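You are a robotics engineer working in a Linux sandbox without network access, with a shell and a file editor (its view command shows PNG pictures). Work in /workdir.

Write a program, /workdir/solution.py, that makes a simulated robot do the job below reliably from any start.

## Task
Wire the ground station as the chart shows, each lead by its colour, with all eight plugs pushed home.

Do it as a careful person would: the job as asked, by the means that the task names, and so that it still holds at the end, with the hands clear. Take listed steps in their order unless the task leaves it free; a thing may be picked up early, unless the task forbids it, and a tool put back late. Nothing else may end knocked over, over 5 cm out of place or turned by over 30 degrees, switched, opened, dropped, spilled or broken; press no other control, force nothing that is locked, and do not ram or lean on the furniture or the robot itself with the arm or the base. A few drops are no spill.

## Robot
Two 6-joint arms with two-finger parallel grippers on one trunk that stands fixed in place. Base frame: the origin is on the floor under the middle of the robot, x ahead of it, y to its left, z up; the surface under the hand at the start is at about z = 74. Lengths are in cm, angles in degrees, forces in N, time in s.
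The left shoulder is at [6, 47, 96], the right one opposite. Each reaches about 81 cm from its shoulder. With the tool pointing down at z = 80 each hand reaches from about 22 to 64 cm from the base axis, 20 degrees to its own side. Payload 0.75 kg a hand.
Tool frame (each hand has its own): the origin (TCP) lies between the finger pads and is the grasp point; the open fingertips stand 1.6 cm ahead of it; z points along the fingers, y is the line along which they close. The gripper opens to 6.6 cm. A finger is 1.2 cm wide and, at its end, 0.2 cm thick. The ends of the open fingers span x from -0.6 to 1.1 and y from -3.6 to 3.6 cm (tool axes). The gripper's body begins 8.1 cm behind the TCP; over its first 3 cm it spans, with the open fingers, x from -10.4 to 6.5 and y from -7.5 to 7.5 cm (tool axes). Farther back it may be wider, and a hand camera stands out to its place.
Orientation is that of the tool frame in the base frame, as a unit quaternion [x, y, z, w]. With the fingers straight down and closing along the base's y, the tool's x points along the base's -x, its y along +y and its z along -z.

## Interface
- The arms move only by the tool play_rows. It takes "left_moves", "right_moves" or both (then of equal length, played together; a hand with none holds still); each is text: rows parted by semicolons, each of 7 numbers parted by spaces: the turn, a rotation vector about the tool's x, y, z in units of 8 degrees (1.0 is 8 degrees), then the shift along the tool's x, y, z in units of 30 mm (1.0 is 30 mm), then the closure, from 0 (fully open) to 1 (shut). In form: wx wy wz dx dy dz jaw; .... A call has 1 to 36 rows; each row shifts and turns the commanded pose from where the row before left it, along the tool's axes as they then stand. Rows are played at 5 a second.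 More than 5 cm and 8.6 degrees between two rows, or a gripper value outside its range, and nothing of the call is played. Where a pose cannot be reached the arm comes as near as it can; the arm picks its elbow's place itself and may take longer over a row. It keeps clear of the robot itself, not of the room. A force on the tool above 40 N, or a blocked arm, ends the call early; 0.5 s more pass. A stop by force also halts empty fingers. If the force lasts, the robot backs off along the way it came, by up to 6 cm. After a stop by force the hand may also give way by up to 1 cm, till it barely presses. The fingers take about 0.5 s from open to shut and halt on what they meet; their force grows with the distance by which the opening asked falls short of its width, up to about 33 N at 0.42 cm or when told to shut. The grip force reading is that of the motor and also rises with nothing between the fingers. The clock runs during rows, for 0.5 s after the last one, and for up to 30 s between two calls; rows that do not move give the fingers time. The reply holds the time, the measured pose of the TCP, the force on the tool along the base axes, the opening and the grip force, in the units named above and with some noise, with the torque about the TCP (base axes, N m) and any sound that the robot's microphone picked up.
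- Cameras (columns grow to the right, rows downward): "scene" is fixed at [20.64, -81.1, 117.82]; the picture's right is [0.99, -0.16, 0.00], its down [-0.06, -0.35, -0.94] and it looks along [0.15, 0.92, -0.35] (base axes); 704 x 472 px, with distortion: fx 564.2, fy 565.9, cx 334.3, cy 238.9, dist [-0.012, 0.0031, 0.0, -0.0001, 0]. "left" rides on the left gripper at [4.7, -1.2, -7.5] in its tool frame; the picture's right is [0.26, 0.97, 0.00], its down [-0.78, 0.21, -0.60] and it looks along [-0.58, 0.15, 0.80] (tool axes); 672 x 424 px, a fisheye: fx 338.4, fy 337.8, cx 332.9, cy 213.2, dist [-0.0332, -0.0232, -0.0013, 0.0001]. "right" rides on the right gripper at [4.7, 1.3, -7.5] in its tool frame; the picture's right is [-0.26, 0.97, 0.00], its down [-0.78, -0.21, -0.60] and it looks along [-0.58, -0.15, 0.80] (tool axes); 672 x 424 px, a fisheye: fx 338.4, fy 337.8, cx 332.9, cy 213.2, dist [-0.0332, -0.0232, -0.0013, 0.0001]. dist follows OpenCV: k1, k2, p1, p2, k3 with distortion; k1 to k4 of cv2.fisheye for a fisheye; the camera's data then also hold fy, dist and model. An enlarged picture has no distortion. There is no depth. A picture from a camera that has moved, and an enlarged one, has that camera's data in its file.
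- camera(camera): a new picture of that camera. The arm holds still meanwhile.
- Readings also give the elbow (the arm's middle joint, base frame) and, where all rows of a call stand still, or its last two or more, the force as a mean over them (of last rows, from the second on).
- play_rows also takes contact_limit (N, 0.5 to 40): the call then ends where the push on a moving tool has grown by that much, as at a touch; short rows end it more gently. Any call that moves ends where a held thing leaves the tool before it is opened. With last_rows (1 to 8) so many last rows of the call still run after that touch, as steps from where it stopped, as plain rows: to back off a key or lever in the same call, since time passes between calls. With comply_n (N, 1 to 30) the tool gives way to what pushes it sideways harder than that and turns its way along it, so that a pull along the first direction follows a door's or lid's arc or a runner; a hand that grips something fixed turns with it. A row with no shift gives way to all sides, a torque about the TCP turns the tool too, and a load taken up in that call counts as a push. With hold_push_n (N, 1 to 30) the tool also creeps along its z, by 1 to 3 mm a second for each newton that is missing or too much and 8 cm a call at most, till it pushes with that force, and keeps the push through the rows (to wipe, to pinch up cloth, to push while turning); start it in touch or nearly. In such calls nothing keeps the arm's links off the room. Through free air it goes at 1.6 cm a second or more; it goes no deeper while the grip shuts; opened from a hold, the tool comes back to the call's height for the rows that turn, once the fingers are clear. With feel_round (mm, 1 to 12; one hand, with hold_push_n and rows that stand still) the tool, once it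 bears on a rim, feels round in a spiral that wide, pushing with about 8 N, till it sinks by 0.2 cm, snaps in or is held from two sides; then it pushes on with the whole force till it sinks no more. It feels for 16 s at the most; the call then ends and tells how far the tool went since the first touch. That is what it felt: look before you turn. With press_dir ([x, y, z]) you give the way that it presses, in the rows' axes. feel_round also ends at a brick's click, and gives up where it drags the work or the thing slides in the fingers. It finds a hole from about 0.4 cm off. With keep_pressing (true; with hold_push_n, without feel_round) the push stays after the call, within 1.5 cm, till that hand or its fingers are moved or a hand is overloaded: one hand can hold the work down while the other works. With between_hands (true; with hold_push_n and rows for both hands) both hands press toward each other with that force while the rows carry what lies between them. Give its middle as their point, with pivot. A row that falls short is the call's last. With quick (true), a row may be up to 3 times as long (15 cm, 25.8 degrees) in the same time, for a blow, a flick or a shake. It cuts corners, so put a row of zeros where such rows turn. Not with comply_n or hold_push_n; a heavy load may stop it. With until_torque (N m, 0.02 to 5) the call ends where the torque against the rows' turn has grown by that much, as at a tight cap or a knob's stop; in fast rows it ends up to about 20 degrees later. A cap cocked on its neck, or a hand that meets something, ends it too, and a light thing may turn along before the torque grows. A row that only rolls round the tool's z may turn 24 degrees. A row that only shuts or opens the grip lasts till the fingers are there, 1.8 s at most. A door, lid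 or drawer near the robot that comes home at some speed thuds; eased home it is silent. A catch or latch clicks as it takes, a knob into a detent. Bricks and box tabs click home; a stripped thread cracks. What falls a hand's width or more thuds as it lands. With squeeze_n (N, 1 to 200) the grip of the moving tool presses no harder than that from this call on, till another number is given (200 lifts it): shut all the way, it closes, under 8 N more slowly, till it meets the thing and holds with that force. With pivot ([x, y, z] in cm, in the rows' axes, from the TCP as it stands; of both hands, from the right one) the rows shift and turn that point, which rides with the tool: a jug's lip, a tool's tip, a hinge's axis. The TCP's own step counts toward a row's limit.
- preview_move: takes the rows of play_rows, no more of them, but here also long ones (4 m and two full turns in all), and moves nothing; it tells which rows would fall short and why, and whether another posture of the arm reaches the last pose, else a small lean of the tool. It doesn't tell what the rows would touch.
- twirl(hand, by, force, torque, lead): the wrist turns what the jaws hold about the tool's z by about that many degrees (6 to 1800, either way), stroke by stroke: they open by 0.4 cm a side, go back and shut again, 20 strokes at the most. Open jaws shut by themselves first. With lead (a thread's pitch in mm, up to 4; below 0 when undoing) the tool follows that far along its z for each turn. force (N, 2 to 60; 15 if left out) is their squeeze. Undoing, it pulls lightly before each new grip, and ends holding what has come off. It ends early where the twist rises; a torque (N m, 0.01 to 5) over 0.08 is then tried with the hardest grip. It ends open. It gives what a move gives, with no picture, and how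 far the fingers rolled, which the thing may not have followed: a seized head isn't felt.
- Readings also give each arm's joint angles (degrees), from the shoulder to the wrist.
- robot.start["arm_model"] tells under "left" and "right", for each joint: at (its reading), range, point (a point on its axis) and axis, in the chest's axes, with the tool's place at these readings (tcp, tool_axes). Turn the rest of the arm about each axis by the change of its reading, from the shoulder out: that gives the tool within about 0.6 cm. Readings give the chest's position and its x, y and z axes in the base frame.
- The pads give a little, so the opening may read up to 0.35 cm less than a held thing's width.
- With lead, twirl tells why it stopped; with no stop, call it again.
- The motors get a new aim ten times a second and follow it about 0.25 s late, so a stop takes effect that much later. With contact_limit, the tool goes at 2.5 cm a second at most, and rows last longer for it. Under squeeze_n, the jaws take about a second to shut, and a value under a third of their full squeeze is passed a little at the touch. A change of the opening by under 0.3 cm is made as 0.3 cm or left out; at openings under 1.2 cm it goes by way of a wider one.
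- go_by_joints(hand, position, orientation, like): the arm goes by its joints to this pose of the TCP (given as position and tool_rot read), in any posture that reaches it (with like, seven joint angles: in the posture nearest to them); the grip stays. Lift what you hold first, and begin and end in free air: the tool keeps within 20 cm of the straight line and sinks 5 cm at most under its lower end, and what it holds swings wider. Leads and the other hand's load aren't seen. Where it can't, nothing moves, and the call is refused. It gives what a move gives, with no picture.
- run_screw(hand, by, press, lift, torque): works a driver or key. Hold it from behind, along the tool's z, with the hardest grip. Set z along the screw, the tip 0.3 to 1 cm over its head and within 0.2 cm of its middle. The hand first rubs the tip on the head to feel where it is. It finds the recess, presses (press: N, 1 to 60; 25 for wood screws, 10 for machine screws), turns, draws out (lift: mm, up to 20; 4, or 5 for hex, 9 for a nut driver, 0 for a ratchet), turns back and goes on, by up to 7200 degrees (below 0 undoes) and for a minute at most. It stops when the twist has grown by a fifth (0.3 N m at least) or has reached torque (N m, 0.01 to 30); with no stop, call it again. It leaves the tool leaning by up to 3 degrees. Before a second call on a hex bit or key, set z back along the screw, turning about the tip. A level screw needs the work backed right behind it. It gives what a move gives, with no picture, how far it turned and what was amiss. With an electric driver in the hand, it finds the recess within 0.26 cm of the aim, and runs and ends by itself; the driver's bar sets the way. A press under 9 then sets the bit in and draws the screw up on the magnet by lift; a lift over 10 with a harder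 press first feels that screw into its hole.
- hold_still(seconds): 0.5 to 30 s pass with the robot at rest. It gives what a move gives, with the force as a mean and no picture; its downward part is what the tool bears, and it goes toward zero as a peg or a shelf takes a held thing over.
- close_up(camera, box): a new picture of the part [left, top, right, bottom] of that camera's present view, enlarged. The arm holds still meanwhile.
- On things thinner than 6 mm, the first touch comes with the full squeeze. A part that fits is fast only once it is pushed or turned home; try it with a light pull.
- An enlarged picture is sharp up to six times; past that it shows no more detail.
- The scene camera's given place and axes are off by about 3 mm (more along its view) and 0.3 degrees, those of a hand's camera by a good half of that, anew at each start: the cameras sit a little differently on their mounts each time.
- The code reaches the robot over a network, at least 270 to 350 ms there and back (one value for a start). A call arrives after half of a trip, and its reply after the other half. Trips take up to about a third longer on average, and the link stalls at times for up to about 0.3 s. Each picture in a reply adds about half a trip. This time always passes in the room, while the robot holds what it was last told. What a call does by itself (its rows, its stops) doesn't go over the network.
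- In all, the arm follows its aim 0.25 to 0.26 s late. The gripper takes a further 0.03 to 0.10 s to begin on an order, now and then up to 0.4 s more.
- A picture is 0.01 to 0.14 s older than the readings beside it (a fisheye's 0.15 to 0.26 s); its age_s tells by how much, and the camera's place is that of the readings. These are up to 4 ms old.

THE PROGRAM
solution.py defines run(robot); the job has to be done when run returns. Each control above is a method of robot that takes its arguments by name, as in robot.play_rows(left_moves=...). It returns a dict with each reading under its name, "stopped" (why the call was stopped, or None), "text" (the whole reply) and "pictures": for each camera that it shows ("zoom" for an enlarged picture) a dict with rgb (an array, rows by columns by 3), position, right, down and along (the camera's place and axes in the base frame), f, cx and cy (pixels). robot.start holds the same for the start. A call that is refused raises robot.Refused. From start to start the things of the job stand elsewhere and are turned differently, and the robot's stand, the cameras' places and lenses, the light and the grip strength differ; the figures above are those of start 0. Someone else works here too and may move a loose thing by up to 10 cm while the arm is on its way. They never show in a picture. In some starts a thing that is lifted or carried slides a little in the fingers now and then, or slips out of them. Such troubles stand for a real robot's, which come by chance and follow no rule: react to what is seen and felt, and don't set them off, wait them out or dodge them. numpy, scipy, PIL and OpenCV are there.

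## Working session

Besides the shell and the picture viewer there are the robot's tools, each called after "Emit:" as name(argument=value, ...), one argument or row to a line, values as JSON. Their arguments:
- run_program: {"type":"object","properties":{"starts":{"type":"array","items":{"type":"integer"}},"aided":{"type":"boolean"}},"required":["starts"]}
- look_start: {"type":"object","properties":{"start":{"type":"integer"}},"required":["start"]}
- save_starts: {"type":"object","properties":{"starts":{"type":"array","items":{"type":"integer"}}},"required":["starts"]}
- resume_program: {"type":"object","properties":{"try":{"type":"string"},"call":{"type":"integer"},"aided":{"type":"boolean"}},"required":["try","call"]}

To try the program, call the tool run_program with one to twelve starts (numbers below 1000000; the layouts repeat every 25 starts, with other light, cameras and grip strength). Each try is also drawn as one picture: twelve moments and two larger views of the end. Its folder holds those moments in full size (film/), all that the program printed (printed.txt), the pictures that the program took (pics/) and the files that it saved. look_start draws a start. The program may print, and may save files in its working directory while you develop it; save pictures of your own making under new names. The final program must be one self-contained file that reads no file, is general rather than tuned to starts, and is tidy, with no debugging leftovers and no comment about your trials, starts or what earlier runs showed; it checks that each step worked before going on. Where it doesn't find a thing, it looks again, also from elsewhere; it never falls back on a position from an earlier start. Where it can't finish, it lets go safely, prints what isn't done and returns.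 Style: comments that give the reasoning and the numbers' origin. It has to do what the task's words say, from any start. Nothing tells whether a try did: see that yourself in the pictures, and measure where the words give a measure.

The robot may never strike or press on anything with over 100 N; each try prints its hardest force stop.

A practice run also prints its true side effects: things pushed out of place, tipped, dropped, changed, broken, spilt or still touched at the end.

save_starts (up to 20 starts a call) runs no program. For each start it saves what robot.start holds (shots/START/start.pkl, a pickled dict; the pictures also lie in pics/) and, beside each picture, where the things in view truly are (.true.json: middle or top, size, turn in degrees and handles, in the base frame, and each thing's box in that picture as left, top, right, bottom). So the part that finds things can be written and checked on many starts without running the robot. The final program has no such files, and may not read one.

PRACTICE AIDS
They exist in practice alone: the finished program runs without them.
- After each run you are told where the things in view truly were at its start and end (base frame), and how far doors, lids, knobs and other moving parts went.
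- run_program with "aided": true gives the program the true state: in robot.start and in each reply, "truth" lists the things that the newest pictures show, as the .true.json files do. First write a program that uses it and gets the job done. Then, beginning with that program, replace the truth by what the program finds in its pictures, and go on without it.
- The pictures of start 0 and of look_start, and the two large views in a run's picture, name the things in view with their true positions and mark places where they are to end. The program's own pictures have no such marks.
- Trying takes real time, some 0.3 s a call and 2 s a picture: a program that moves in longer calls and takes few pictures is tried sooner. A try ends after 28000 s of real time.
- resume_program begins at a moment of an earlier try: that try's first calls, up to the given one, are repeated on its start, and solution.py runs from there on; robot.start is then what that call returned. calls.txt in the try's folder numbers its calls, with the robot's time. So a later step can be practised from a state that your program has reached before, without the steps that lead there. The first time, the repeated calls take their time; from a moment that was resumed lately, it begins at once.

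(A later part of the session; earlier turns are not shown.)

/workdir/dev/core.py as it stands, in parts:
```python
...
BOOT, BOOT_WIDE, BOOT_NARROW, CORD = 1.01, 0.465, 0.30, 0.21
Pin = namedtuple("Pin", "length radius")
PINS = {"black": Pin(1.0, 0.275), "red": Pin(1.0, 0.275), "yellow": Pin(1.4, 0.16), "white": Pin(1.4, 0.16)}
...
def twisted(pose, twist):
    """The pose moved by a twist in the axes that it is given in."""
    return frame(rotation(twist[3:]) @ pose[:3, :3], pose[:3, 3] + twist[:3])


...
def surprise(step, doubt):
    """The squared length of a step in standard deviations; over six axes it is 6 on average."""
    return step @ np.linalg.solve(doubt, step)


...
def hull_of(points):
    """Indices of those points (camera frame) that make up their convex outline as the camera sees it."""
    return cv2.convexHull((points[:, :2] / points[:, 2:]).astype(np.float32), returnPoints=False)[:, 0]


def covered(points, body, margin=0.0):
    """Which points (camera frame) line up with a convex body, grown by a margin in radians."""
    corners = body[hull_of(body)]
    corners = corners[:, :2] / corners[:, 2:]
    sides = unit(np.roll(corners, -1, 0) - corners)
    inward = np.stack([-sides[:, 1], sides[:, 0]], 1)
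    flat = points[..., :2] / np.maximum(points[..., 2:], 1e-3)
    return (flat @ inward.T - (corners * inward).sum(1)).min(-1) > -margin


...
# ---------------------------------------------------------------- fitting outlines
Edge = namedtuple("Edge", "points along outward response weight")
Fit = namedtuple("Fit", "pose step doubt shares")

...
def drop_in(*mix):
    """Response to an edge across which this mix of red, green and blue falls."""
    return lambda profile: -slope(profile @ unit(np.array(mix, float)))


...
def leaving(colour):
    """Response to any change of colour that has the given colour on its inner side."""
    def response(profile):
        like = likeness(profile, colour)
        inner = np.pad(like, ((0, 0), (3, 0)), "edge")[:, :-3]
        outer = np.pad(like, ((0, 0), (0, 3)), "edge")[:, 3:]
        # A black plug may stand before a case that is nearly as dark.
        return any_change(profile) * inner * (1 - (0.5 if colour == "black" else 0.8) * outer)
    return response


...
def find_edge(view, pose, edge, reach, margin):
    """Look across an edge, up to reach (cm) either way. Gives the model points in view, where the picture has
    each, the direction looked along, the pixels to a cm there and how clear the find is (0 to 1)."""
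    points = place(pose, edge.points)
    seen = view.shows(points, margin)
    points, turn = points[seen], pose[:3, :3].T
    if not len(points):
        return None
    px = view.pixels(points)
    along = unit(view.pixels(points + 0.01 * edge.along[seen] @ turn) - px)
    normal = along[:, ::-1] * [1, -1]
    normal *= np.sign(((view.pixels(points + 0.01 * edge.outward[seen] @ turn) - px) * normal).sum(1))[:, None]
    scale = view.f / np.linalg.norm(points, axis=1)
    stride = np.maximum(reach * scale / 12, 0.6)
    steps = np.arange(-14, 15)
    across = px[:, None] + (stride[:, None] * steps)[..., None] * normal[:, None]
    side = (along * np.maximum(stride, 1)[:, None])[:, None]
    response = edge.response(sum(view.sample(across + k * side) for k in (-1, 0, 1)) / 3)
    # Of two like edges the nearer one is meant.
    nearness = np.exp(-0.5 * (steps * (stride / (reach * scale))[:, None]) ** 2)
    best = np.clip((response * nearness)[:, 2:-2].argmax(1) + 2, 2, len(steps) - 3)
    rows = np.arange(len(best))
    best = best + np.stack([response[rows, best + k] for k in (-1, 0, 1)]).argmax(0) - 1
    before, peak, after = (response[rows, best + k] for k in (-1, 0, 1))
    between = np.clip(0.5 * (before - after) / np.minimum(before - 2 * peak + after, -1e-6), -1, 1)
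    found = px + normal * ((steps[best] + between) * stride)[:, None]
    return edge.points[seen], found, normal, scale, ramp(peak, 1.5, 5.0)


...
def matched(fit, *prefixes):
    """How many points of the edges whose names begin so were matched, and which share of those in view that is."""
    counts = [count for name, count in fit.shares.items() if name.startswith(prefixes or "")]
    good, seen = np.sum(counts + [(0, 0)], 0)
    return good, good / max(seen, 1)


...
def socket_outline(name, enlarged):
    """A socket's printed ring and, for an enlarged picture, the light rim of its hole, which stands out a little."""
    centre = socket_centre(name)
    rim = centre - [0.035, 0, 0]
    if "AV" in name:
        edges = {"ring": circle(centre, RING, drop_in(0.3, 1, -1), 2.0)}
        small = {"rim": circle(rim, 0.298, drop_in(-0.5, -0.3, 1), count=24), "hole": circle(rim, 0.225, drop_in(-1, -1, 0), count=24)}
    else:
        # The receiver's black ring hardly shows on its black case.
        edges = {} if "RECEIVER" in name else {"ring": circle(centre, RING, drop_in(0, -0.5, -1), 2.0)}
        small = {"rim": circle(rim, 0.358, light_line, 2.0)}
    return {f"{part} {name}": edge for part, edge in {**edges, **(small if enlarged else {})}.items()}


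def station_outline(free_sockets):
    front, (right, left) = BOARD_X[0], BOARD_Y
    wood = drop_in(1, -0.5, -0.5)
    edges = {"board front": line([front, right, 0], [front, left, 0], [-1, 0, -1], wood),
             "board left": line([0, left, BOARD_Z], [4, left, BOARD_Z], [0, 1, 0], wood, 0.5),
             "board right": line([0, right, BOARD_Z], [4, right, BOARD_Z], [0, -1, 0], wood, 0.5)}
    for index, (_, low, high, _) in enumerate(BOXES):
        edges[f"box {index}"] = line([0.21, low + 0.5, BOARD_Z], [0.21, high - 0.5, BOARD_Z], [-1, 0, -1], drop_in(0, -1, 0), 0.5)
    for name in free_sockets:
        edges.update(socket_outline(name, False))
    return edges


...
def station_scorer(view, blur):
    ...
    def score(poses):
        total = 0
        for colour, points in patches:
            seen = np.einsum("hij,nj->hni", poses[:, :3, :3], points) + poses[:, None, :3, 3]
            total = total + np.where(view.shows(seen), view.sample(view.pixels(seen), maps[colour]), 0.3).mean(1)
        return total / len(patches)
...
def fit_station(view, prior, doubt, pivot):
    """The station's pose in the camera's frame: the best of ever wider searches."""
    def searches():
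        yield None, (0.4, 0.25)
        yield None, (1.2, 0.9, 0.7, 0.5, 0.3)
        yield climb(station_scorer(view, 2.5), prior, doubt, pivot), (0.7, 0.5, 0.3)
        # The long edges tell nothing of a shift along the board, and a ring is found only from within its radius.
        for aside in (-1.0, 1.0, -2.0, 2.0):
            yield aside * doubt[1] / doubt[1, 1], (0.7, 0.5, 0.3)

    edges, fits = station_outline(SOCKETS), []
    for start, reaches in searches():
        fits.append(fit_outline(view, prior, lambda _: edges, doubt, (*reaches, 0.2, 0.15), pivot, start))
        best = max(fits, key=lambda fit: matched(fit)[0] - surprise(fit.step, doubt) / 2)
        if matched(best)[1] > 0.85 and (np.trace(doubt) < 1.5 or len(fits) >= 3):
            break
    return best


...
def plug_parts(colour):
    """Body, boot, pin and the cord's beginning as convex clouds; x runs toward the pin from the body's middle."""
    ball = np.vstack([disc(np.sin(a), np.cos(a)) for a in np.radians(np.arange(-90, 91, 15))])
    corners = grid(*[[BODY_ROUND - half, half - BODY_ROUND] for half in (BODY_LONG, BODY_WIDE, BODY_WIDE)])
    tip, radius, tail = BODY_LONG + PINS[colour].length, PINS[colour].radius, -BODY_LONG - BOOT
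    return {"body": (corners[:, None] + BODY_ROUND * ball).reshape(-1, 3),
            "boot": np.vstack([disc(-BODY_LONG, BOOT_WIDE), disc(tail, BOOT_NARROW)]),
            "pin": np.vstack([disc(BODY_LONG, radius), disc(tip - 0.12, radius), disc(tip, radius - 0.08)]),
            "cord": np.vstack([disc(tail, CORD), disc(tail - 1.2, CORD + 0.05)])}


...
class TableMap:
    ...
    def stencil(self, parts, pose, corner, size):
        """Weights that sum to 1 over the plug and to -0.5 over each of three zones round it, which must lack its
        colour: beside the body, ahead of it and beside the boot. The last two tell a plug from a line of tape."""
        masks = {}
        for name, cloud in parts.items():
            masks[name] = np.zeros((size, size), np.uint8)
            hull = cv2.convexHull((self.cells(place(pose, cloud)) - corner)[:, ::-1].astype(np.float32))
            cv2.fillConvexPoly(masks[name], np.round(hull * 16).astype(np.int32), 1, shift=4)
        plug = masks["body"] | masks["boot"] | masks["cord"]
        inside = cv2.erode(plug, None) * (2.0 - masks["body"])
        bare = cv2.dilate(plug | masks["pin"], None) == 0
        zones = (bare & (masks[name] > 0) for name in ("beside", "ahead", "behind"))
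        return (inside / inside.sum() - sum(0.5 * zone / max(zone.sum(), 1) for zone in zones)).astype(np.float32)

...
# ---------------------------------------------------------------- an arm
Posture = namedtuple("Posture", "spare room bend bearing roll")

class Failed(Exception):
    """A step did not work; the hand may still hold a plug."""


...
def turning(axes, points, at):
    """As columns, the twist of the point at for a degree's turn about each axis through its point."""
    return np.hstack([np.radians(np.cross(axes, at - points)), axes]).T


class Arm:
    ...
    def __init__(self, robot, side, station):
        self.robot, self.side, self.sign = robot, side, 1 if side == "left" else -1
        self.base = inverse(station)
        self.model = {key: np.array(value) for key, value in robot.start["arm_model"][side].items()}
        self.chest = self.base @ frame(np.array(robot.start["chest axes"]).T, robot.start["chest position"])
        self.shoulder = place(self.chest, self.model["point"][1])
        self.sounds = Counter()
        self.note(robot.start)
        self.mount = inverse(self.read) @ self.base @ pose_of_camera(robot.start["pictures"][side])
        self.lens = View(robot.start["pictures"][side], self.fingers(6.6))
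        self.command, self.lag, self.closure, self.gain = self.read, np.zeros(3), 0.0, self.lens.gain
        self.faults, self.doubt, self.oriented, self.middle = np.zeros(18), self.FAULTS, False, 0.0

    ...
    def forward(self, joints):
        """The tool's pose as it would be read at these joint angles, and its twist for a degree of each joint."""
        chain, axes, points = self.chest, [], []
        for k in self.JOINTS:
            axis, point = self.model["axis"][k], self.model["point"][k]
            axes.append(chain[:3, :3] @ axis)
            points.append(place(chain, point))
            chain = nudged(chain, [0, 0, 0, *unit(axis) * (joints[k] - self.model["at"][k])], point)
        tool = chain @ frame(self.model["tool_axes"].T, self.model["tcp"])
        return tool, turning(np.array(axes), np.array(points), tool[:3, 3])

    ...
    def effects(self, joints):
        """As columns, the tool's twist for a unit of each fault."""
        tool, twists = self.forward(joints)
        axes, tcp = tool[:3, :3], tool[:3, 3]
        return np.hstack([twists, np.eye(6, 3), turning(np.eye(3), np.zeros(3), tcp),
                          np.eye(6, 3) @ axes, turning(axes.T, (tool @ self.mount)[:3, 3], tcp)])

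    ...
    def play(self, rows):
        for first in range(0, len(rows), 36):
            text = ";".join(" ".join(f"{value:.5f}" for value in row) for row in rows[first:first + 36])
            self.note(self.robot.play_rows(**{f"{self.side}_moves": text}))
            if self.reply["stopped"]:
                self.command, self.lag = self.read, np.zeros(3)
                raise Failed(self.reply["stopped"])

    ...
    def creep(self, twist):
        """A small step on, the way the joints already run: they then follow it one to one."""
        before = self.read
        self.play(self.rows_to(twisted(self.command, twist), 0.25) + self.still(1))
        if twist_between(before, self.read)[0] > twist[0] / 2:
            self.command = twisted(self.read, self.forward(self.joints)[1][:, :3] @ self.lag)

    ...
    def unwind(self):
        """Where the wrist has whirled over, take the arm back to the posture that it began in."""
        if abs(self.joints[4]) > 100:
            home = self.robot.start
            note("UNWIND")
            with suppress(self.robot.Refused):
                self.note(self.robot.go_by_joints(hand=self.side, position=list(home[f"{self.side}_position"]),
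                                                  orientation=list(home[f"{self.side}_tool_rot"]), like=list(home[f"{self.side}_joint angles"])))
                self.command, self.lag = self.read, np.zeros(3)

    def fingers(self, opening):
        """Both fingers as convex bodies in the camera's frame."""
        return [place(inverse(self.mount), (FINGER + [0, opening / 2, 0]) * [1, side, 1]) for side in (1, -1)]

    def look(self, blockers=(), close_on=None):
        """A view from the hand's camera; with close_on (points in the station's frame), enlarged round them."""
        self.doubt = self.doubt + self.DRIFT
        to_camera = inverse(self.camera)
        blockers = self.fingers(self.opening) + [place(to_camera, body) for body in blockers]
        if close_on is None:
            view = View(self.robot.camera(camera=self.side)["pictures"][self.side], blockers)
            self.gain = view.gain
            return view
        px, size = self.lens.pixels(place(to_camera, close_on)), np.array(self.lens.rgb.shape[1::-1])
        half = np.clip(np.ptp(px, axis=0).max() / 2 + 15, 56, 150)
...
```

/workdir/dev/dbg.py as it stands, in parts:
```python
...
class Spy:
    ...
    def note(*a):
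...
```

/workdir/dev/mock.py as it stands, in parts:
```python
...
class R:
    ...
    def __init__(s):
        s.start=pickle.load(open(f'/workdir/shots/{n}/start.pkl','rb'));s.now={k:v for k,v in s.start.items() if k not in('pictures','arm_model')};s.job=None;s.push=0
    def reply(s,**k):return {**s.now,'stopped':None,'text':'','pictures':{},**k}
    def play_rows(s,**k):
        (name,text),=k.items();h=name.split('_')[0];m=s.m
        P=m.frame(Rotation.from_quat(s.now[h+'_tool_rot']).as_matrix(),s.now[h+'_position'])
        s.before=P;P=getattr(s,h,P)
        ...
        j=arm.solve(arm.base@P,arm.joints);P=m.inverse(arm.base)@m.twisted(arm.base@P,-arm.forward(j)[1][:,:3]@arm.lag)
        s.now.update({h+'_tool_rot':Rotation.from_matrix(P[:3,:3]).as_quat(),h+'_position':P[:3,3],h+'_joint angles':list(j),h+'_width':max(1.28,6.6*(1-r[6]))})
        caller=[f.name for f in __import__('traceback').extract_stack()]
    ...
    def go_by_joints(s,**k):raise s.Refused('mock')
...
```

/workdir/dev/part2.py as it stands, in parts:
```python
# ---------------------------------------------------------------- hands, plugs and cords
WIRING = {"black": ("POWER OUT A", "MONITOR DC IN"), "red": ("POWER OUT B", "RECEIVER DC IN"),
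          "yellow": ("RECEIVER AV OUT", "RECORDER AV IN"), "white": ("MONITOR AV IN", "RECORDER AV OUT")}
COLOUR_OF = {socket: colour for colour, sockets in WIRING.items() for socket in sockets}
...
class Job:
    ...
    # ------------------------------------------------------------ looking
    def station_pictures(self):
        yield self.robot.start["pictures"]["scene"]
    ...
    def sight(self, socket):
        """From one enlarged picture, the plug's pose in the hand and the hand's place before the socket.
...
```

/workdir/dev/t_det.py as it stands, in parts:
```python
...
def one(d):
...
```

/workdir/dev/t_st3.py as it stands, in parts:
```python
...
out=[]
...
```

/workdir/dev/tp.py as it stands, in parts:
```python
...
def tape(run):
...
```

```bash
cd /workdir; cp dev/part1.py dev/part1_v9.py; cp dev/part2.py dev/part2_v9.py; cat > dev/part1.py <<'E'
"""Wire the ground station: four leads, eight plugs, each pushed home in the socket that the chart gives it.

A socket leaves a pin about 1 mm of play, while the arms' readings are off by millimetres and some degrees. So all
aiming is by sight. A model of the station is fitted to the hand cameras' pictures to put the readings right, and
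before each push one enlarged picture shows the held plug and its socket together.

The work is a loop: find the loose plugs, choose the step that buries none of them under a cord, carry it out and
check it. After a step that fails the hand is cleared, and the loop goes on from what is then seen. At the end every
plug is looked at from close by.

Lengths are in cm, angles in degrees, forces in N. A pose is a 4 x 4 matrix; a twist is a shift and a rotation vector.
Unless told otherwise both are in the station's frame: its origin is on the table under the middle of the sockets'
face, x runs into the sockets, y to the left and z up. A doubt is the covariance of a twist.
"""
from collections import Counter, namedtuple
from contextlib import suppress
from functools import cache
from itertools import combinations, product, starmap

import cv2
import numpy as np
from scipy.ndimage import gaussian_filter1d, maximum_filter
from scipy.spatial.transform import Rotation

# ---------------------------------------------------------------- the things
# What the chart behind the station shows.
WIRING = {"black": ("POWER OUT A", "MONITOR DC IN"), "red": ("POWER OUT B", "RECEIVER DC IN"),
          "yellow": ("RECEIVER AV OUT", "RECORDER AV IN"), "white": ("MONITOR AV IN", "RECORDER AV OUT")}
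COLOUR_OF = {socket: colour for colour, sockets in WIRING.items() for socket in sockets}
MATE = {socket: mate for sockets in WIRING.values() for socket, mate in (sockets, sockets[::-1])}

# The table's height in the base frame and the gripper's full opening, from the robot's description.
TABLE_Z, OPEN = 74.0, 6.6

# The station is four boxes on one board, with all sockets in one face. Its sizes are triangulated from pictures:
# each socket's y, their common height, the radius of the ring printed round each, and the extent of board and boxes.
SOCKETS = {"POWER OUT A": 21.7, "POWER OUT B": 16.87, "RECEIVER DC IN": 9.5, "RECEIVER AV OUT": 4.63,
           "MONITOR DC IN": -3.38, "MONITOR AV IN": -9.36, "RECORDER AV IN": -16.93, "RECORDER AV OUT": -21.7}
SOCKET_Z, RING = 4.41, 0.895
BOARD_X, BOARD_Y, BOARD_Z = (-0.4, 9.2), (-26.15, 26.85), 1.0
Box = namedtuple("Box", "colour right left top")
BOXES = [Box("blue", 14.04, 24.38, 8.0), Box("dark", 1.94, 12.18, 7.4),
         Box("dark", -12.65, 0.08, 7.5), Box("red", -24.2, -14.3, 7.4)]
BOX_DEPTH = 8.0

# A plug, as measured in enlarged pictures: a square body (half its length, half its width, its edges' radius), a boot
# (its length and both radii) and a round pin. Then the cord's radius and length.
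BODY_LONG, BODY_WIDE, BODY_ROUND = 1.3, 0.7, 0.22
BOOT, BOOT_WIDE, BOOT_NARROW = 1.01, 0.465, 0.30
Pin = namedtuple("Pin", "length radius")
PINS = {"black": Pin(1.0, 0.275), "red": Pin(1.0, 0.275), "yellow": Pin(1.4, 0.16), "white": Pin(1.4, 0.16)}
CORD, CORD_LENGTH = 0.21, 38.0

# The corners of a shut finger in the tool's frame, from its outline in the hand's camera; the first two are its tip.
FINGER = np.array([[0.95, 0, 1.65], [-0.2, 0, 1.65], [-3.4, 1.0, -4.7], [-1.8, 0.9, -6.9], [-5.1, 6.0, -7.1],
                   [2.2, 3.8, -4.7], [2.5, 3.0, -5.0], [-3.6, 1.6, -3.4], [0.6, 2.8, -9.0]])


# ---------------------------------------------------------------- geometry
def frame(turn=np.eye(3), shift=(0, 0, 0)):
    pose = np.eye(4)
    pose[:3, :3], pose[:3, 3] = turn, shift
    return pose


def turned(axes, degrees):
    return Rotation.from_euler(axes, degrees, degrees=True).as_matrix()


def rotation(degrees):
    return cv2.Rodrigues(np.radians(np.asarray(degrees, float)))[0]


def place(pose, points):
    return np.asarray(points, float) @ pose[:3, :3].T + pose[:3, 3]


def inverse(pose):
    return frame(pose[:3, :3].T, -pose[:3, :3].T @ pose[:3, 3])


def shifted(pose, x=0.0, y=0.0, z=0.0):
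    return frame(pose[:3, :3], pose[:3, 3] + [x, y, z])


def nudged(pose, twist, pivot=np.zeros(3)):
    """The pose moved by a twist in its own axes; the turn is about the pivot."""
    turn = rotation(twist[3:])
    return pose @ frame(turn, pivot - turn @ pivot + twist[:3])


def twisted(pose, twist):
    """The pose moved by a twist in the axes that it is given in."""
    return frame(rotation(twist[3:]) @ pose[:3, :3], pose[:3, 3] + twist[:3])


def twist_between(a, b):
    turn = Rotation.from_matrix(b[:3, :3] @ a[:3, :3].T).as_rotvec(degrees=True)
    return np.concatenate([b[:3, 3] - a[:3, 3], turn])


def turn_between(a, b):
    """The rotation vector that takes pose a's axes to pose b's, in a's axes."""
    return Rotation.from_matrix(a[:3, :3].T @ b[:3, :3]).as_rotvec(degrees=True)


def heading(pose):
    return np.degrees(np.arctan2(pose[1, 0], pose[0, 0]))


def apart(a, b):
    return np.linalg.norm(a[:3, 3] - b[:3, 3])


def spread(*deviations):
    """The doubt that has these standard deviations."""
    return np.diag(np.square(deviations, dtype=float))


def surprise(step, doubt):
    """The squared length of a step in standard deviations; over six axes it is 6 on average."""
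    return step @ np.linalg.solve(doubt, step)


def unit(v):
    return v / np.maximum(np.linalg.norm(v, axis=-1, keepdims=True), 1e-9)


def grid(*axes):
    return np.stack(np.meshgrid(*axes, indexing="ij"), -1).reshape(-1, len(axes)).astype(float)


def ramp(value, none, full):
    return np.clip((value - none) / (full - none), 0, 1)


def hull_of(points):
    """Indices of those points (camera frame) that make up their convex outline as the camera sees it."""
    return cv2.convexHull((points[:, :2] / points[:, 2:]).astype(np.float32), returnPoints=False)[:, 0]


def covered(points, body, margin=0.0):
    """Which points (camera frame) line up with a convex body, grown by a margin in radians."""
    corners = body[hull_of(body)]
    corners = corners[:, :2] / corners[:, 2:]
    sides = unit(np.roll(corners, -1, 0) - corners)
    inward = np.stack([-sides[:, 1], sides[:, 0]], 1)
    flat = points[..., :2] / np.maximum(points[..., 2:], 1e-3)
    return (flat @ inward.T - (corners * inward).sum(1)).min(-1) > -margin


# ---------------------------------------------------------------- pictures
# Light and colour cast differ between cameras, so each picture is scaled till the green table has this colour.
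TABLE_RGB = np.array([95.0, 150.0, 138.0])


def likeness(rgb, colour):
    """How much each balanced pixel looks like a colour, from 0 to 1. Ratios of channels hold up in shade; each
    ramp spans the gap between that colour's ratio and those of the other things on the table."""
    r, g, b = rgb[..., 0] + 1, rgb[..., 1] + 1, rgb[..., 2] + 1
    green, warm = (g - r) / (g + r), (g - b) / (g + b)
    if colour == "green":
        return ramp(green, 0.09, 0.15) * ramp(warm, -0.12, -0.06) * ramp(g, 45, 70)
    if colour == "red":
        return ramp(green, -0.2, -0.38) * ramp(r, 45, 75)
    if colour == "yellow":
        return ramp(warm, 0.25, 0.42) * ramp(green, -0.3, -0.2) * ramp(r, 50, 80)
    if colour == "white":
        return ramp(np.abs(green), 0.14, 0.07) * ramp(np.abs(warm), 0.15, 0.08) * ramp(g, 75, 110)
    if colour == "blue":
        return ramp((b - r) / (b + r), 0.3, 0.45) * ramp(warm, -0.1, -0.2)
    if colour == "wood":
        return ramp(warm, 0.05, 0.12) * ramp(warm, 0.45, 0.35) * ramp(green, 0.06, 0.0) * ramp(green, -0.25, -0.17)
    dark = ramp(np.maximum(np.maximum(r, g), b), 125, 90) * ramp(green, -0.3, -0.15) * ramp(warm, -0.25, -0.15)
    if colour == "dark":
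        return dark
    # Black is what is dark without being the table in shade.
    return dark * np.maximum(ramp(green, 0.19, 0.11), ramp(g, 65, 45))


def pose_of_camera(picture):
    axes = np.array([picture[axis] for axis in ("right", "down", "along")]).T
    return frame(Rotation.from_matrix(axes).as_matrix(), picture["position"])


class View:
    """One balanced picture, with the convex bodies that block its sight. All points are in the camera's frame."""

    def __init__(self, picture, blockers=(), gain=None):
        # In an enlarged picture the only green may be the table's dark reflection in a finger. The gain of the
        # last whole picture tells that from the table itself, and stands in where no table shows.
        darkest, self.gain = (70, np.ones(3)) if gain is None else (0.7 * TABLE_RGB[1] / gain[1], gain)
        some = picture["rgb"][::4, ::4].reshape(-1, 3).astype(float)
        table = some[(some[:, 1] > 1.3 * some[:, 0]) & (some[:, 1] > some[:, 2]) & (some[:, 1] > darkest)]
        if len(table) > 0.02 * len(some):
            self.gain = TABLE_RGB / np.median(table, 0)
        self.rgb = cv2.GaussianBlur((picture["rgb"] * self.gain).astype(np.float32), (0, 0), 0.6)
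        self.f = picture["f"]
        self.focal = np.array([self.f, picture.get("fy", self.f)])
        self.centre = np.array([picture["cx"], picture["cy"]])
        self.fisheye = picture["dist"] if picture.get("model") == "fisheye" else None
        # What reaches behind the lens is out of the picture; pressed forward, it leaves the outline in view as it is.
        self.blockers = [np.maximum(body, [-np.inf, -np.inf, 0.1]) for body in blockers if body[:, 2].max() > 1]

    def pixels(self, points):
        # The scene camera's distortion is left out: that camera gives only a first guess.
        if self.fisheye is None:
            flat = points[..., :2] / np.maximum(points[..., 2:], 1e-3)
        else:
            aside = np.maximum(np.linalg.norm(points[..., :2], axis=-1, keepdims=True), 1e-9)
            angle = np.minimum(np.arctan2(aside, points[..., 2:]), 1.3)
            flat = points[..., :2] / aside * angle * np.polyval([*self.fisheye[::-1], 1], angle ** 2)
        return flat * self.focal + self.centre

    def shows(self, points, margin=0.015):
        """Which points lie in the picture and, unless the margin is None, that far (radians) from all blockers."""
        px = self.pixels(points)
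        rows, columns = self.rgb.shape[:2]
        seen = (px > 2).all(-1) & (px < [columns - 3, rows - 3]).all(-1) & (points[..., 2] > 1)
        if self.fisheye is not None:
            seen &= np.linalg.norm(px - self.centre, axis=-1) < 0.48 * columns  # the corners are black
        if margin is not None:
            for body in self.blockers:
                seen &= ~covered(points, body, margin)
        return seen

    def sample(self, px, image=None):
        image = self.rgb if image is None else image
        flat = px.reshape(-1, 2).astype(np.float32)
        padded = np.resize(flat, (-(-len(flat) // 1024), 1024, 2))  # remap takes no more than 32767 in a row
        values = cv2.remap(image, padded, None, cv2.INTER_LINEAR, borderMode=cv2.BORDER_REPLICATE)
        return values.reshape(-1, *image.shape[2:])[:len(flat)].reshape(*px.shape[:-1], *image.shape[2:])


# ---------------------------------------------------------------- fitting outlines
# An edge's response turns colour profiles, taken across it from the inside out, into how much each place looks like it.
Edge = namedtuple("Edge", "points along outward response weight")
Fit = namedtuple("Fit", "pose step doubt shares")


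def slope(profile):
    return gaussian_filter1d(profile, 1.0, axis=1, order=1, mode="nearest")


def drop_in(*mix):
    """Response to an edge across which this mix of red, green and blue falls."""
    return lambda profile: -slope(profile @ unit(np.array(mix, float)))


def any_change(profile):
    return np.linalg.norm(slope(profile), axis=-1)


def light_line(profile):
    return -2 * gaussian_filter1d(profile.mean(-1), 1.5, axis=1, order=2, mode="nearest")


def leaving(colour):
    """Response to any change of colour that has the given colour on its inner side."""
    def response(profile):
        like = likeness(profile, colour)
        inner = np.pad(like, ((0, 0), (3, 0)), "edge")[:, :-3]
        outer = np.pad(like, ((0, 0), (0, 3)), "edge")[:, 3:]
        # A black plug may stand before a case that is nearly as dark.
        return any_change(profile) * inner * (1 - (0.5 if colour == "black" else 0.8) * outer)
    return response


def line(a, b, outward, response, weight=1.0, spacing=0.5):
    a, b = np.array(a, float), np.array(b, float)
    points = np.linspace(a, b, max(2, int(np.linalg.norm(b - a) / spacing)))
    return Edge(points, np.tile(unit(b - a), (len(points), 1)), np.tile(outward, (len(points), 1)), response, weight)


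def circle(centre, radius, response, weight=1.0, count=40):
    angle = np.arange(count) * 2 * np.pi / count
    outward = np.stack([0 * angle, np.cos(angle), np.sin(angle)], 1)
    return Edge(centre + radius * outward, np.cross([1, 0, 0], outward), outward, response, weight)


def find_edge(view, pose, edge, reach, margin):
    """Look across an edge, up to reach (cm) either way. Gives the model points in view, where the picture has
    each, the direction looked along, the pixels to a cm there and how clear the find is (0 to 1)."""
    points = place(pose, edge.points)
    seen = view.shows(points, margin)
    points, turn = points[seen], pose[:3, :3].T
    if not len(points):
        return None
    px = view.pixels(points)
    along = unit(view.pixels(points + 0.01 * edge.along[seen] @ turn) - px)
    outward = view.pixels(points + 0.01 * edge.outward[seen] @ turn) - px
    normal = along[:, ::-1] * [1, -1]
    normal *= np.sign((outward * normal).sum(1))[:, None]
    scale = view.f / np.linalg.norm(points, axis=1)
    # Twelve samples span the reach, two more feed the filters, and three profiles side by side calm the grain.
    stride, steps = np.maximum(reach * scale / 12, 0.6), np.arange(-14, 15)
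    across = px[:, None] + (stride[:, None] * steps)[..., None] * normal[:, None]
    side = (along * np.maximum(stride, 1)[:, None])[:, None]
    response = edge.response(sum(view.sample(across + k * side) for k in (-1, 0, 1)) / 3)
    # Of two like edges the nearer one is meant. A parabola through its peak places it between the samples.
    nearness = np.exp(-0.5 * (steps * (stride / (reach * scale))[:, None]) ** 2)
    best = (response * nearness)[:, 2:-2].argmax(1) + 2
    rows = np.arange(len(best))
    best = best + np.stack([response[rows, best + k] for k in (-1, 0, 1)]).argmax(0) - 1
    before, peak, after = (response[rows, best + k] for k in (-1, 0, 1))
    between = np.clip(0.5 * (before - after) / np.minimum(before - 2 * peak + after, -1e-6), -1, 1)
    found = px + normal * ((steps[best] + between) * stride)[:, None]
    # Grain alone gives slopes of about one grey level a sample.
    return edge.points[seen], found, normal, scale, ramp(peak, 1.5, 5.0)


def fit_outline(view, prior, outline, doubt, reaches, pivot=np.zeros(3), start=None, margin=0.015):
    """Move a model (pose: model to camera) till its outline lies on the picture's edges, looking ever less far.
    outline(pose) gives named edges; doubt is that of the twist about the pivot by which the prior is off. The
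    fit's shares tell for each edge how many of its points found their match, and how many are in view."""
    step = np.zeros(6) if start is None else np.array(start, float)
    stiffness = np.linalg.inv(doubt)
    for reach in reaches:
        pose = nudged(prior, step, pivot)
        edges = outline(pose)
        finds = {name: find for name, edge in edges.items() if (find := find_edge(view, pose, edge, reach, margin))}
        if not finds:
            return Fit(prior, np.zeros(6), doubt, {})
        points, found, normal, scale, clear = (np.concatenate(part) for part in zip(*finds.values()))
        counts = {name: len(find[0]) for name, find in finds.items()}
        names = np.repeat(list(counts), list(counts.values()))
        # The points of one edge err together, so all of them count as four measurements at most.
        weight = clear * [4 * edges[name].weight / max(counts[name], 20) for name in names]
        noise = np.maximum(reach * scale / 5, 0.6)

        def misfit(trial):
            return ((view.pixels(place(nudged(prior, trial, pivot), points)) - found) * normal).sum(1) / noise

        # Gauss-Newton steps that listen ever less to points far off, such as those caught on a cord or on lettering.
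        for softness in (4.0, 2.0, 1.0, 1.0):
            miss = misfit(step)
            jacobian = np.stack([(misfit(step + 0.01 * axis) - miss) / 0.01 for axis in np.eye(6)], 1)
            trust = (weight / (1 + (miss / softness) ** 2) ** 2)[:, None] * jacobian
            step = step - np.linalg.solve(trust.T @ jacobian + stiffness, trust.T @ miss + stiffness @ step)
    good = (np.abs(misfit(step)) < 2) & (clear > 0.3)
    shares = {name: (int(good[names == name].sum()), count) for name, count in counts.items()}
    fit_outline.last = (found, good, clear, view.pixels(place(nudged(prior, step, pivot), points)), names, step)
    return Fit(nudged(prior, step, pivot), step, np.linalg.inv(trust.T @ jacobian + stiffness), shares)


def matched(fit, *prefixes):
    """How many points of the edges whose names begin so were matched, and which share of those in view that is."""
    counts = [count for name, count in fit.shares.items() if name.startswith(prefixes or "")]
    good, seen = np.sum(counts + [(0, 0)], 0)
    return good, good / max(seen, 1)


# ---------------------------------------------------------------- seeing the station
def socket_centre(name):
    return np.array([0.0, SOCKETS[name], SOCKET_Z])


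def socket_outline(name, enlarged):
    """A socket's printed ring and, for an enlarged picture, the light rim of its hole, which stands out a little.
    The rims' radii are measured in enlarged pictures."""
    centre = socket_centre(name)
    rim = centre - [0.035, 0, 0]
    if "AV" in name:
        edges = {"ring": circle(centre, RING, drop_in(0.3, 1, -1), 2.0)}
        small = {"rim": circle(rim, 0.298, drop_in(-0.5, -0.3, 1), count=24),
                 "hole": circle(rim, 0.225, drop_in(-1, -1, 0), count=24)}
    else:
        # The receiver's black ring hardly shows on its black case.
        edges = {} if "RECEIVER" in name else {"ring": circle(centre, RING, drop_in(0, -0.5, -1), 2.0)}
        small = {"rim": circle(rim, 0.358, light_line, 2.0)}
    return {f"{part} {name}": edge for part, edge in {**edges, **(small if enlarged else {})}.items()}


def station_outline():
    """The edges that show in a whole picture: the board against the table, the boxes' feet and the rings."""
    front, (right, left) = BOARD_X[0], BOARD_Y
    wood = drop_in(1, -0.5, -0.5)
    edges = {"board front": line([front, right, 0], [front, left, 0], [-1, 0, -1], wood),
             "board left": line([0, left, BOARD_Z], [4, left, BOARD_Z], [0, 1, 0], wood, 0.5),
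             "board right": line([0, right, BOARD_Z], [4, right, BOARD_Z], [0, -1, 0], wood, 0.5)}
    for index, box in enumerate(BOXES):
        # The boxes are rounded, which sets their feet back by 2 mm.
        ends = [0.21, box.right + 0.5, BOARD_Z], [0.21, box.left - 0.5, BOARD_Z]
        edges[f"box {index}"] = line(*ends, [-1, 0, -1], drop_in(0, -1, 0), 0.5)
    for name in SOCKETS:
        edges.update(socket_outline(name, False))
    return edges


def station_patches():
    """Points well inside the station's coloured parts and on the table round it, as (colour, points)."""
    patches, (right, left) = [], BOARD_Y
    for box in BOXES:
        across = np.linspace(box.right + 0.5, box.left - 0.5, 4)
        face, top = grid([0], across, [BOARD_Z + 0.5, box.top - 0.3]), grid([0.6, BOX_DEPTH - 0.6], across, [box.top])
        patches.append((box.colour, np.vstack([face, top])))
    along = np.linspace(right + 0.5, left - 0.5, 14)
    wood = grid([BOARD_X[0]], along, [BOARD_Z]), grid([0, 2], [right + 0.8, left - 0.8], [BOARD_Z])
    table = grid([BOARD_X[0] - 0.7], along, [0]), grid([0, 2], [right - 1, left + 1], [0])
    rings = grid([0], [y + aside for name, y in SOCKETS.items() if "AV" in name for aside in (-0.5, 0.5)], [SOCKET_Z])
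    return patches + [("wood", np.vstack(wood)), ("green", np.vstack(table)), ("yellow", rings)]


def station_scorer(view, blur):
    """A function that tells, for poses of the station in the camera's frame, how well the colours agree."""
    patches = station_patches()
    maps = {colour: cv2.GaussianBlur(likeness(view.rgb, colour).astype(np.float32), (0, 0), blur)
            for colour, _ in patches}

    def score(poses):
        total = 0
        for colour, points in patches:
            seen = np.einsum("hij,nj->hni", poses[:, :3, :3], points) + poses[:, None, :3, 3]
            # A hidden point counts for more than a wrong colour and for less than a right one.
            total = total + np.where(view.shows(seen), view.sample(view.pixels(seen), maps[colour]), 0.3).mean(1)
        return total / len(patches)
    return score


def climb(score, prior, doubt, pivot):
    """The twist from the prior that scores best, by drawing ever closer round the best tenth of the draws."""
    random, root = np.random.default_rng(0), np.linalg.cholesky(doubt)
    middle, width = np.zeros(6), np.ones(6)
    for _ in range(8):
        draws = middle + width * random.normal(size=(120, 6))
        scores = score(np.array([nudged(prior, root @ draw, pivot) for draw in draws])) - 0.004 * (draws ** 2).sum(1)
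        best = draws[np.argsort(-scores)[:12]]
        middle, width = best.mean(0), 0.4 * width + 0.6 * best.std(0)
    return root @ middle


def search_station(view, camera):
    """The station's rough pose in the base frame, from its colours; all places within the arms' reach are tried."""
    places = grid(np.arange(40, 68, 1.5), np.arange(-30, 30, 1.5), np.arange(-30, 31, 5))
    poses = np.array([frame(turned("z", yaw), [x, y, TABLE_Z]) for x, y, yaw in places])
    return poses[station_scorer(view, 5)(inverse(camera) @ poses).argmax()]


def fit_station(view, prior, doubt, pivot):
    """The station's pose in the camera's frame: the best of ever wider searches."""
    def searches():
        yield None, (0.4, 0.25)
        yield None, (1.2, 0.9, 0.7, 0.5, 0.3)
        yield climb(station_scorer(view, 2.5), prior, doubt, pivot), (0.7, 0.5, 0.3)
        # The long edges tell nothing of a shift along the board, and a ring is found only from within its radius.
        for aside in (-1.0, 1.0, -2.0, 2.0):
            yield aside * doubt[1] / doubt[1, 1], (0.7, 0.5, 0.3)

    edges, fits = station_outline(), []
    for start, reaches in searches():
        fits.append(fit_outline(view, prior, lambda _: edges, doubt, (*reaches, 0.2, 0.15), pivot, start))
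        best = max(fits, key=lambda fit: matched(fit)[0] - surprise(fit.step, doubt) / 2)
        # From a vague prior even a good match may be a wrong one.
        if matched(best)[1] > 0.85 and (np.trace(doubt) < 1.5 or len(fits) >= 3):
            break
    return best


# ---------------------------------------------------------------- seeing plugs
def disc(x, radius):
    angle = np.radians(np.arange(0, 360, 15))
    return np.stack([np.full_like(angle, x), radius * np.cos(angle), radius * np.sin(angle)], 1)


@cache
def plug_parts(colour):
    """Body, boot, pin and the cord's beginning as convex clouds; x runs toward the pin from the body's middle."""
    ball = np.vstack([disc(np.sin(a), np.cos(a)) for a in np.radians(np.arange(-90, 91, 15))])
    corners = grid(*[[BODY_ROUND - half, half - BODY_ROUND] for half in (BODY_LONG, BODY_WIDE, BODY_WIDE)])
    tip, radius, tail = BODY_LONG + PINS[colour].length, PINS[colour].radius, -BODY_LONG - BOOT
    return {"body": (corners[:, None] + BODY_ROUND * ball).reshape(-1, 3),
            "boot": np.vstack([disc(-BODY_LONG, BOOT_WIDE), disc(tail, BOOT_NARROW)]),
            "pin": np.vstack([disc(BODY_LONG, radius), disc(tip - 0.12, radius), disc(tip, radius - 0.08)]),
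            "cord": np.vstack([disc(tail, CORD), disc(tail - 1.2, CORD + 0.05)])}


def plug_cloud(colour, pose):
    return [place(pose, cloud[::3]) for cloud in plug_parts(colour).values()]


def plug_outline(colour):
    """A function that gives a plug's silhouette at a pose. The shiny pin is the least to be trusted."""
    parts = plug_parts(colour)
    looks = {"body": (leaving(colour), 4.0), "boot": (leaving(colour), 1.0), "pin": (any_change, 0.5)}

    def outline(pose):
        seen = {name: place(pose, cloud) for name, cloud in parts.items()}
        edges = {}
        for name, look in looks.items():
            corners = parts[name][hull_of(seen[name])]
            sides = np.roll(corners, -1, 0) - corners
            marks = np.concatenate([[0], np.cumsum(np.linalg.norm(sides, axis=1))])
            at = np.arange(0, marks[-1], 0.08)
            side = np.searchsorted(marks, at, "right") - 1
            along = unit(sides[side])
            points = corners[side] + along * (at - marks[side])[:, None]
            bare = ~np.any([covered(place(pose, points), seen[other], 0.004) for other in parts if other != name], 0)
            if bare.any():
                edges[name] = Edge(points[bare], along[bare], points[bare] - corners.mean(0), *look)
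        return edges
    return outline


def fit_plug(view, colour, prior, doubt, starts=np.zeros((1, 6)), reaches=(0.3, 0.2, 0.15, 0.1, 0.07, 0.05, 0.04)):
    """The best of the fits from several beginnings, and which share of body and boot it matches. Half is a fair
    share: the fingers and their shade take up some of the outline."""
    outline = plug_outline(colour)
    fits = [fit_outline(view, prior, outline, doubt, reaches, start=start, margin=None) for start in starts]
    fit = max(fits, key=lambda fit: matched(fit)[0] - 2 * surprise(fit.step, doubt))
    SHOW(view, fit)
    note("plug", list(fit.shares.values()), fit.step)
    return fit, matched(fit, "body", "boot")[1]


def lying(x, y, yaw):
    return frame(turned("z", yaw), [x, y, BODY_WIDE])


def on_board(points, margin):
    return (points[..., 0] > BOARD_X[0] - margin) & (np.abs(points[..., 1]) < BOARD_Y[1])


class TableMap:
    """A picture laid flat onto the plane through the axes of lying plugs."""
    # The table before the station, as far as the hands reach, in cells of 1 mm.
    LOW, HIGH, CELL = np.array([-30.0, -44.0]), np.array([4.0, 44.0]), 0.1
    # In cells: half the size of a plug's stencil, and how far it is slid about.
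    HALF, PLAY = 45, 10

    def __init__(self, view, camera):
        self.eye = camera[:3, 3]
        xs, ys = (np.arange(low, high, self.CELL) for low, high in zip(self.LOW, self.HIGH))
        points = grid(xs, ys, [BODY_WIDE]).reshape(len(xs), len(ys), 3)
        local = place(inverse(camera), points)
        self.rgb = view.sample(view.pixels(local))
        # The board's shaded front would pass for a black cord, and at a flat angle a cord would pass for a plug.
        self.seen = view.shows(local) & ~on_board(points, 0.6) & (np.linalg.norm(local, axis=-1) < 2.2 * self.eye[2])

    def cells(self, points):
        """Row and column at which the map has these points."""
        stretch = (self.eye[2] - BODY_WIDE) / (self.eye[2] - points[..., 2:])
        return (self.eye[:2] + (points[..., :2] - self.eye[:2]) * stretch - self.LOW) / self.CELL

    def stencil(self, colour, pose, middle):
        """Weights that sum to 1 over the plug and to -0.5 over each of three zones round it, which must lack its
        colour: beside the body, ahead of it and beside the boot. The last two tell a plug from a line of tape."""
        zones = {"beside": grid([-1.3, 1.3], [-1.3, 1.3], [-0.7, 0.7]),
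                 "ahead": grid([1.3, 2.6], [-0.7, 0.7], [-0.7, 0.7]),
                 "behind": grid([-3.5, -1.3], [-0.8, 0.8], [-0.3, 0.3])}
        masks = {}
        for name, cloud in {**{name: cloud[::5] for name, cloud in plug_parts(colour).items()}, **zones}.items():
            masks[name] = np.zeros((2 * self.HALF + 1,) * 2, np.uint8)
            hull = cv2.convexHull((self.cells(place(pose, cloud)) - middle + self.HALF)[:, ::-1].astype(np.float32))
            cv2.fillConvexPoly(masks[name], np.round(hull * 16).astype(np.int32), 1, shift=4)
        plug = masks["body"] | masks["boot"] | masks["cord"]
        # Boot and cord count double, since they tell which way the plug points.
        inside = cv2.erode(plug, None) * (2.0 - masks["body"])
        bare = cv2.dilate(plug | masks["pin"], None) == 0
        outside = [bare & (masks[name] > 0) for name in zones]
        return (inside / inside.sum() - sum(0.5 * zone / max(zone.sum(), 1) for zone in outside)).astype(np.float32)

    def match(self, colour, patch, middle, yaw):
        """The score and pose of the best plug with this heading in a patch of likeness round the cell middle."""
        pose = lying(*(self.LOW + middle * self.CELL), yaw)
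        scores = cv2.matchTemplate(patch, self.stencil(colour, pose, middle), cv2.TM_CCORR)
        pose = shifted(pose, *(np.array(np.unravel_index(scores.argmax(), scores.shape)) - self.PLAY) * self.CELL)
        # The stiff cord needs room behind the boot.
        return 0.0 if on_board(place(pose, [-3.5, 0, 0]), 0.3) else float(scores.max()), pose

    def plugs(self, colour):
        """The plugs of a colour as (score, pose), best first; a score of 1 is a perfect match."""
        like = likeness(self.rgb, colour).astype(np.float32)
        # Only patches wider than a cord are tried. A faint slope leaves one peak on each level ridge.
        radius = cv2.distanceTransform(((like > 0.4) & self.seen).astype(np.uint8), cv2.DIST_L2, 5) * self.CELL
        radius = cv2.GaussianBlur(radius, (0, 0), 2) + np.linspace(0, 0.01, radius.size).reshape(radius.shape)
        peaks = np.argwhere((radius == maximum_filter(radius, 21)) & (radius > CORD + 0.15) & (radius < BODY_LONG))
        border = self.HALF + self.PLAY
        like = np.pad(np.where(self.seen, like, np.float32(0.3)), border, constant_values=0.3)
        finds = []
        for peak in peaks:
            patch = like[peak[0]:, peak[1]:][:2 * border + 1, :2 * border + 1]

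            def best_of(yaws):
                return max((self.match(colour, patch, peak, yaw) for yaw in yaws), key=lambda find: find[0])

            score, pose = best_of(range(-180, 180, 15))
            if score > 0.4:
                finds.append(best_of(heading(pose) + np.arange(-9, 10, 3)))
        kept = []
        for score, pose in sorted(finds, key=lambda find: -find[0]):
            if all(apart(pose, other) > BODY_LONG for _, other in kept):
                kept.append((score, pose))
        return kept


# ---------------------------------------------------------------- an arm
# spare: reach that is left; room: to the robot's stand; bend: of the wrist; bearing: of the wrist from the shoulder;
# roll: of the hand from that bearing, which the last joint has to provide.
Posture = namedtuple("Posture", "spare room bend bearing roll")


class Failed(Exception):
    """A step did not work; the hand may still hold a plug."""


def rows_between(a, b, closure, step):
    """Rows (units: 8 degrees, 3 cm) for a straight move, each no longer than step and turning at most 3 degrees
    for each cm of it. The longest step in use, 2.8, keeps a row under the limit of 8.6 degrees."""
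    turn, shift = turn_between(a, b), a[:3, :3].T @ (b[:3, 3] - a[:3, 3])
    count = int(np.ceil(max(np.linalg.norm(shift) / step, np.linalg.norm(turn) / (3 * step), 1)))
    return [[*turn / count / 8, *rotation(turn * k / count).T @ shift / count / 3, closure] for k in range(count)]


def turning(axes, points, at):
    """As columns, the twist of the point at for a degree's turn about each axis through its point."""
    return np.hstack([np.radians(np.cross(axes, at - points)), axes]).T


class Arm:
    """One arm, moved in the station's frame. A Kalman filter learns the faults of its readings from what its camera
    sees of the station; as most of them lie in the joints, what is learnt in one posture holds in the next."""
    # Of the seven joints that are read, the third is fixed.
    JOINTS = [0, 1, 3, 4, 5, 6]
    # By how many degrees friction makes the three big joints trail their aim, and the N m that bend each joint by
    # a degree: both are measured as the difference between command and reading.
    LAG = np.array([0.25, 0.7, 0.4])
    STIFFNESS = np.radians([80, 220, 240, 40, 85, 30])
    # From the arm's model: elbow to wrist, wrist to TCP, and shoulder to wrist with the elbow nearly straight.
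    FOREARM, HAND, REACH = 30.3, 20.0, 59.3
    # Near the table the robot keeps the gripper's body this far ahead of its chest, clear of its own stand.
    STAND = 25.0
    # The faults: 2 degrees in each joint; the station's place, as well as the scene camera gives it; and the hand
    # camera's mount, from the robot's description. With posture and load they drift a little between pictures.
    FAULTS = spread(*[2] * 6, 0.6, 0.6, 0.3, 1, 1, 0.5, *[0.16] * 3, *[0.2] * 3)
    DRIFT = spread(*[0.05] * 6, *[0] * 6, *[0.015] * 3, *[0.04] * 3)

    def __init__(self, robot, side, station):
        self.robot, self.side, self.sign = robot, side, 1 if side == "left" else -1
        self.base = inverse(station)
        self.model = {key: np.array(value) for key, value in robot.start["arm_model"][side].items()}
        self.chest = self.base @ frame(np.array(robot.start["chest axes"]).T, robot.start["chest position"])
        self.shoulder = place(self.chest, self.model["point"][1])
        self.sounds = Counter()
        self.take_readings(robot.start)
        self.mount = inverse(self.read) @ self.base @ pose_of_camera(robot.start["pictures"][side])
        self.lens = View(robot.start["pictures"][side], self.fingers(OPEN))
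        self.gain = self.lens.gain
        self.command, self.lag, self.closure = self.read, np.zeros(3), 0.0
        self.faults, self.doubt, self.oriented = np.zeros(18), self.FAULTS, False
        # Where along the tool's y the camera has the middle between the pads; a held plug shows it.
        self.middle = 0.0

    def take_readings(self, reply):
        side = self.side
        turn = Rotation.from_quat(reply[f"{side}_tool_rot"]).as_matrix()
        self.read = self.base @ frame(turn, reply[f"{side}_position"])
        self.joints = np.array(reply[f"{side}_joint angles"], float)
        self.opening = reply[f"{side}_width"]
        self.force = self.base[:3, :3] @ reply[f"{side}_ft_force"]
        # A plug snaps as it goes home and pops as it comes out.
        self.sounds.update(sound for sound in ("snap", "pop") if sound in (reply.get("heard") or ""))

    # ------------------------------------------------------------ where the hand is
    def forward(self, joints):
        """The tool's pose as it would be read at these joint angles, and its twist for a degree of each joint."""
        chain, axes, points = self.chest, [], []
        for k in self.JOINTS:
            axis, point = self.model["axis"][k], self.model["point"][k]
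            axes.append(chain[:3, :3] @ axis)
            points.append(place(chain, point))
            chain = nudged(chain, [0, 0, 0, *unit(axis) * (joints[k] - self.model["at"][k])], point)
        tool = chain @ frame(self.model["tool_axes"].T, self.model["tcp"])
        return tool, turning(np.array(axes), np.array(points), tool[:3, 3])

    def solve(self, aim, joints):
        """The joint angles next to the given ones that bring the reading nearest to aim, by damped least squares.
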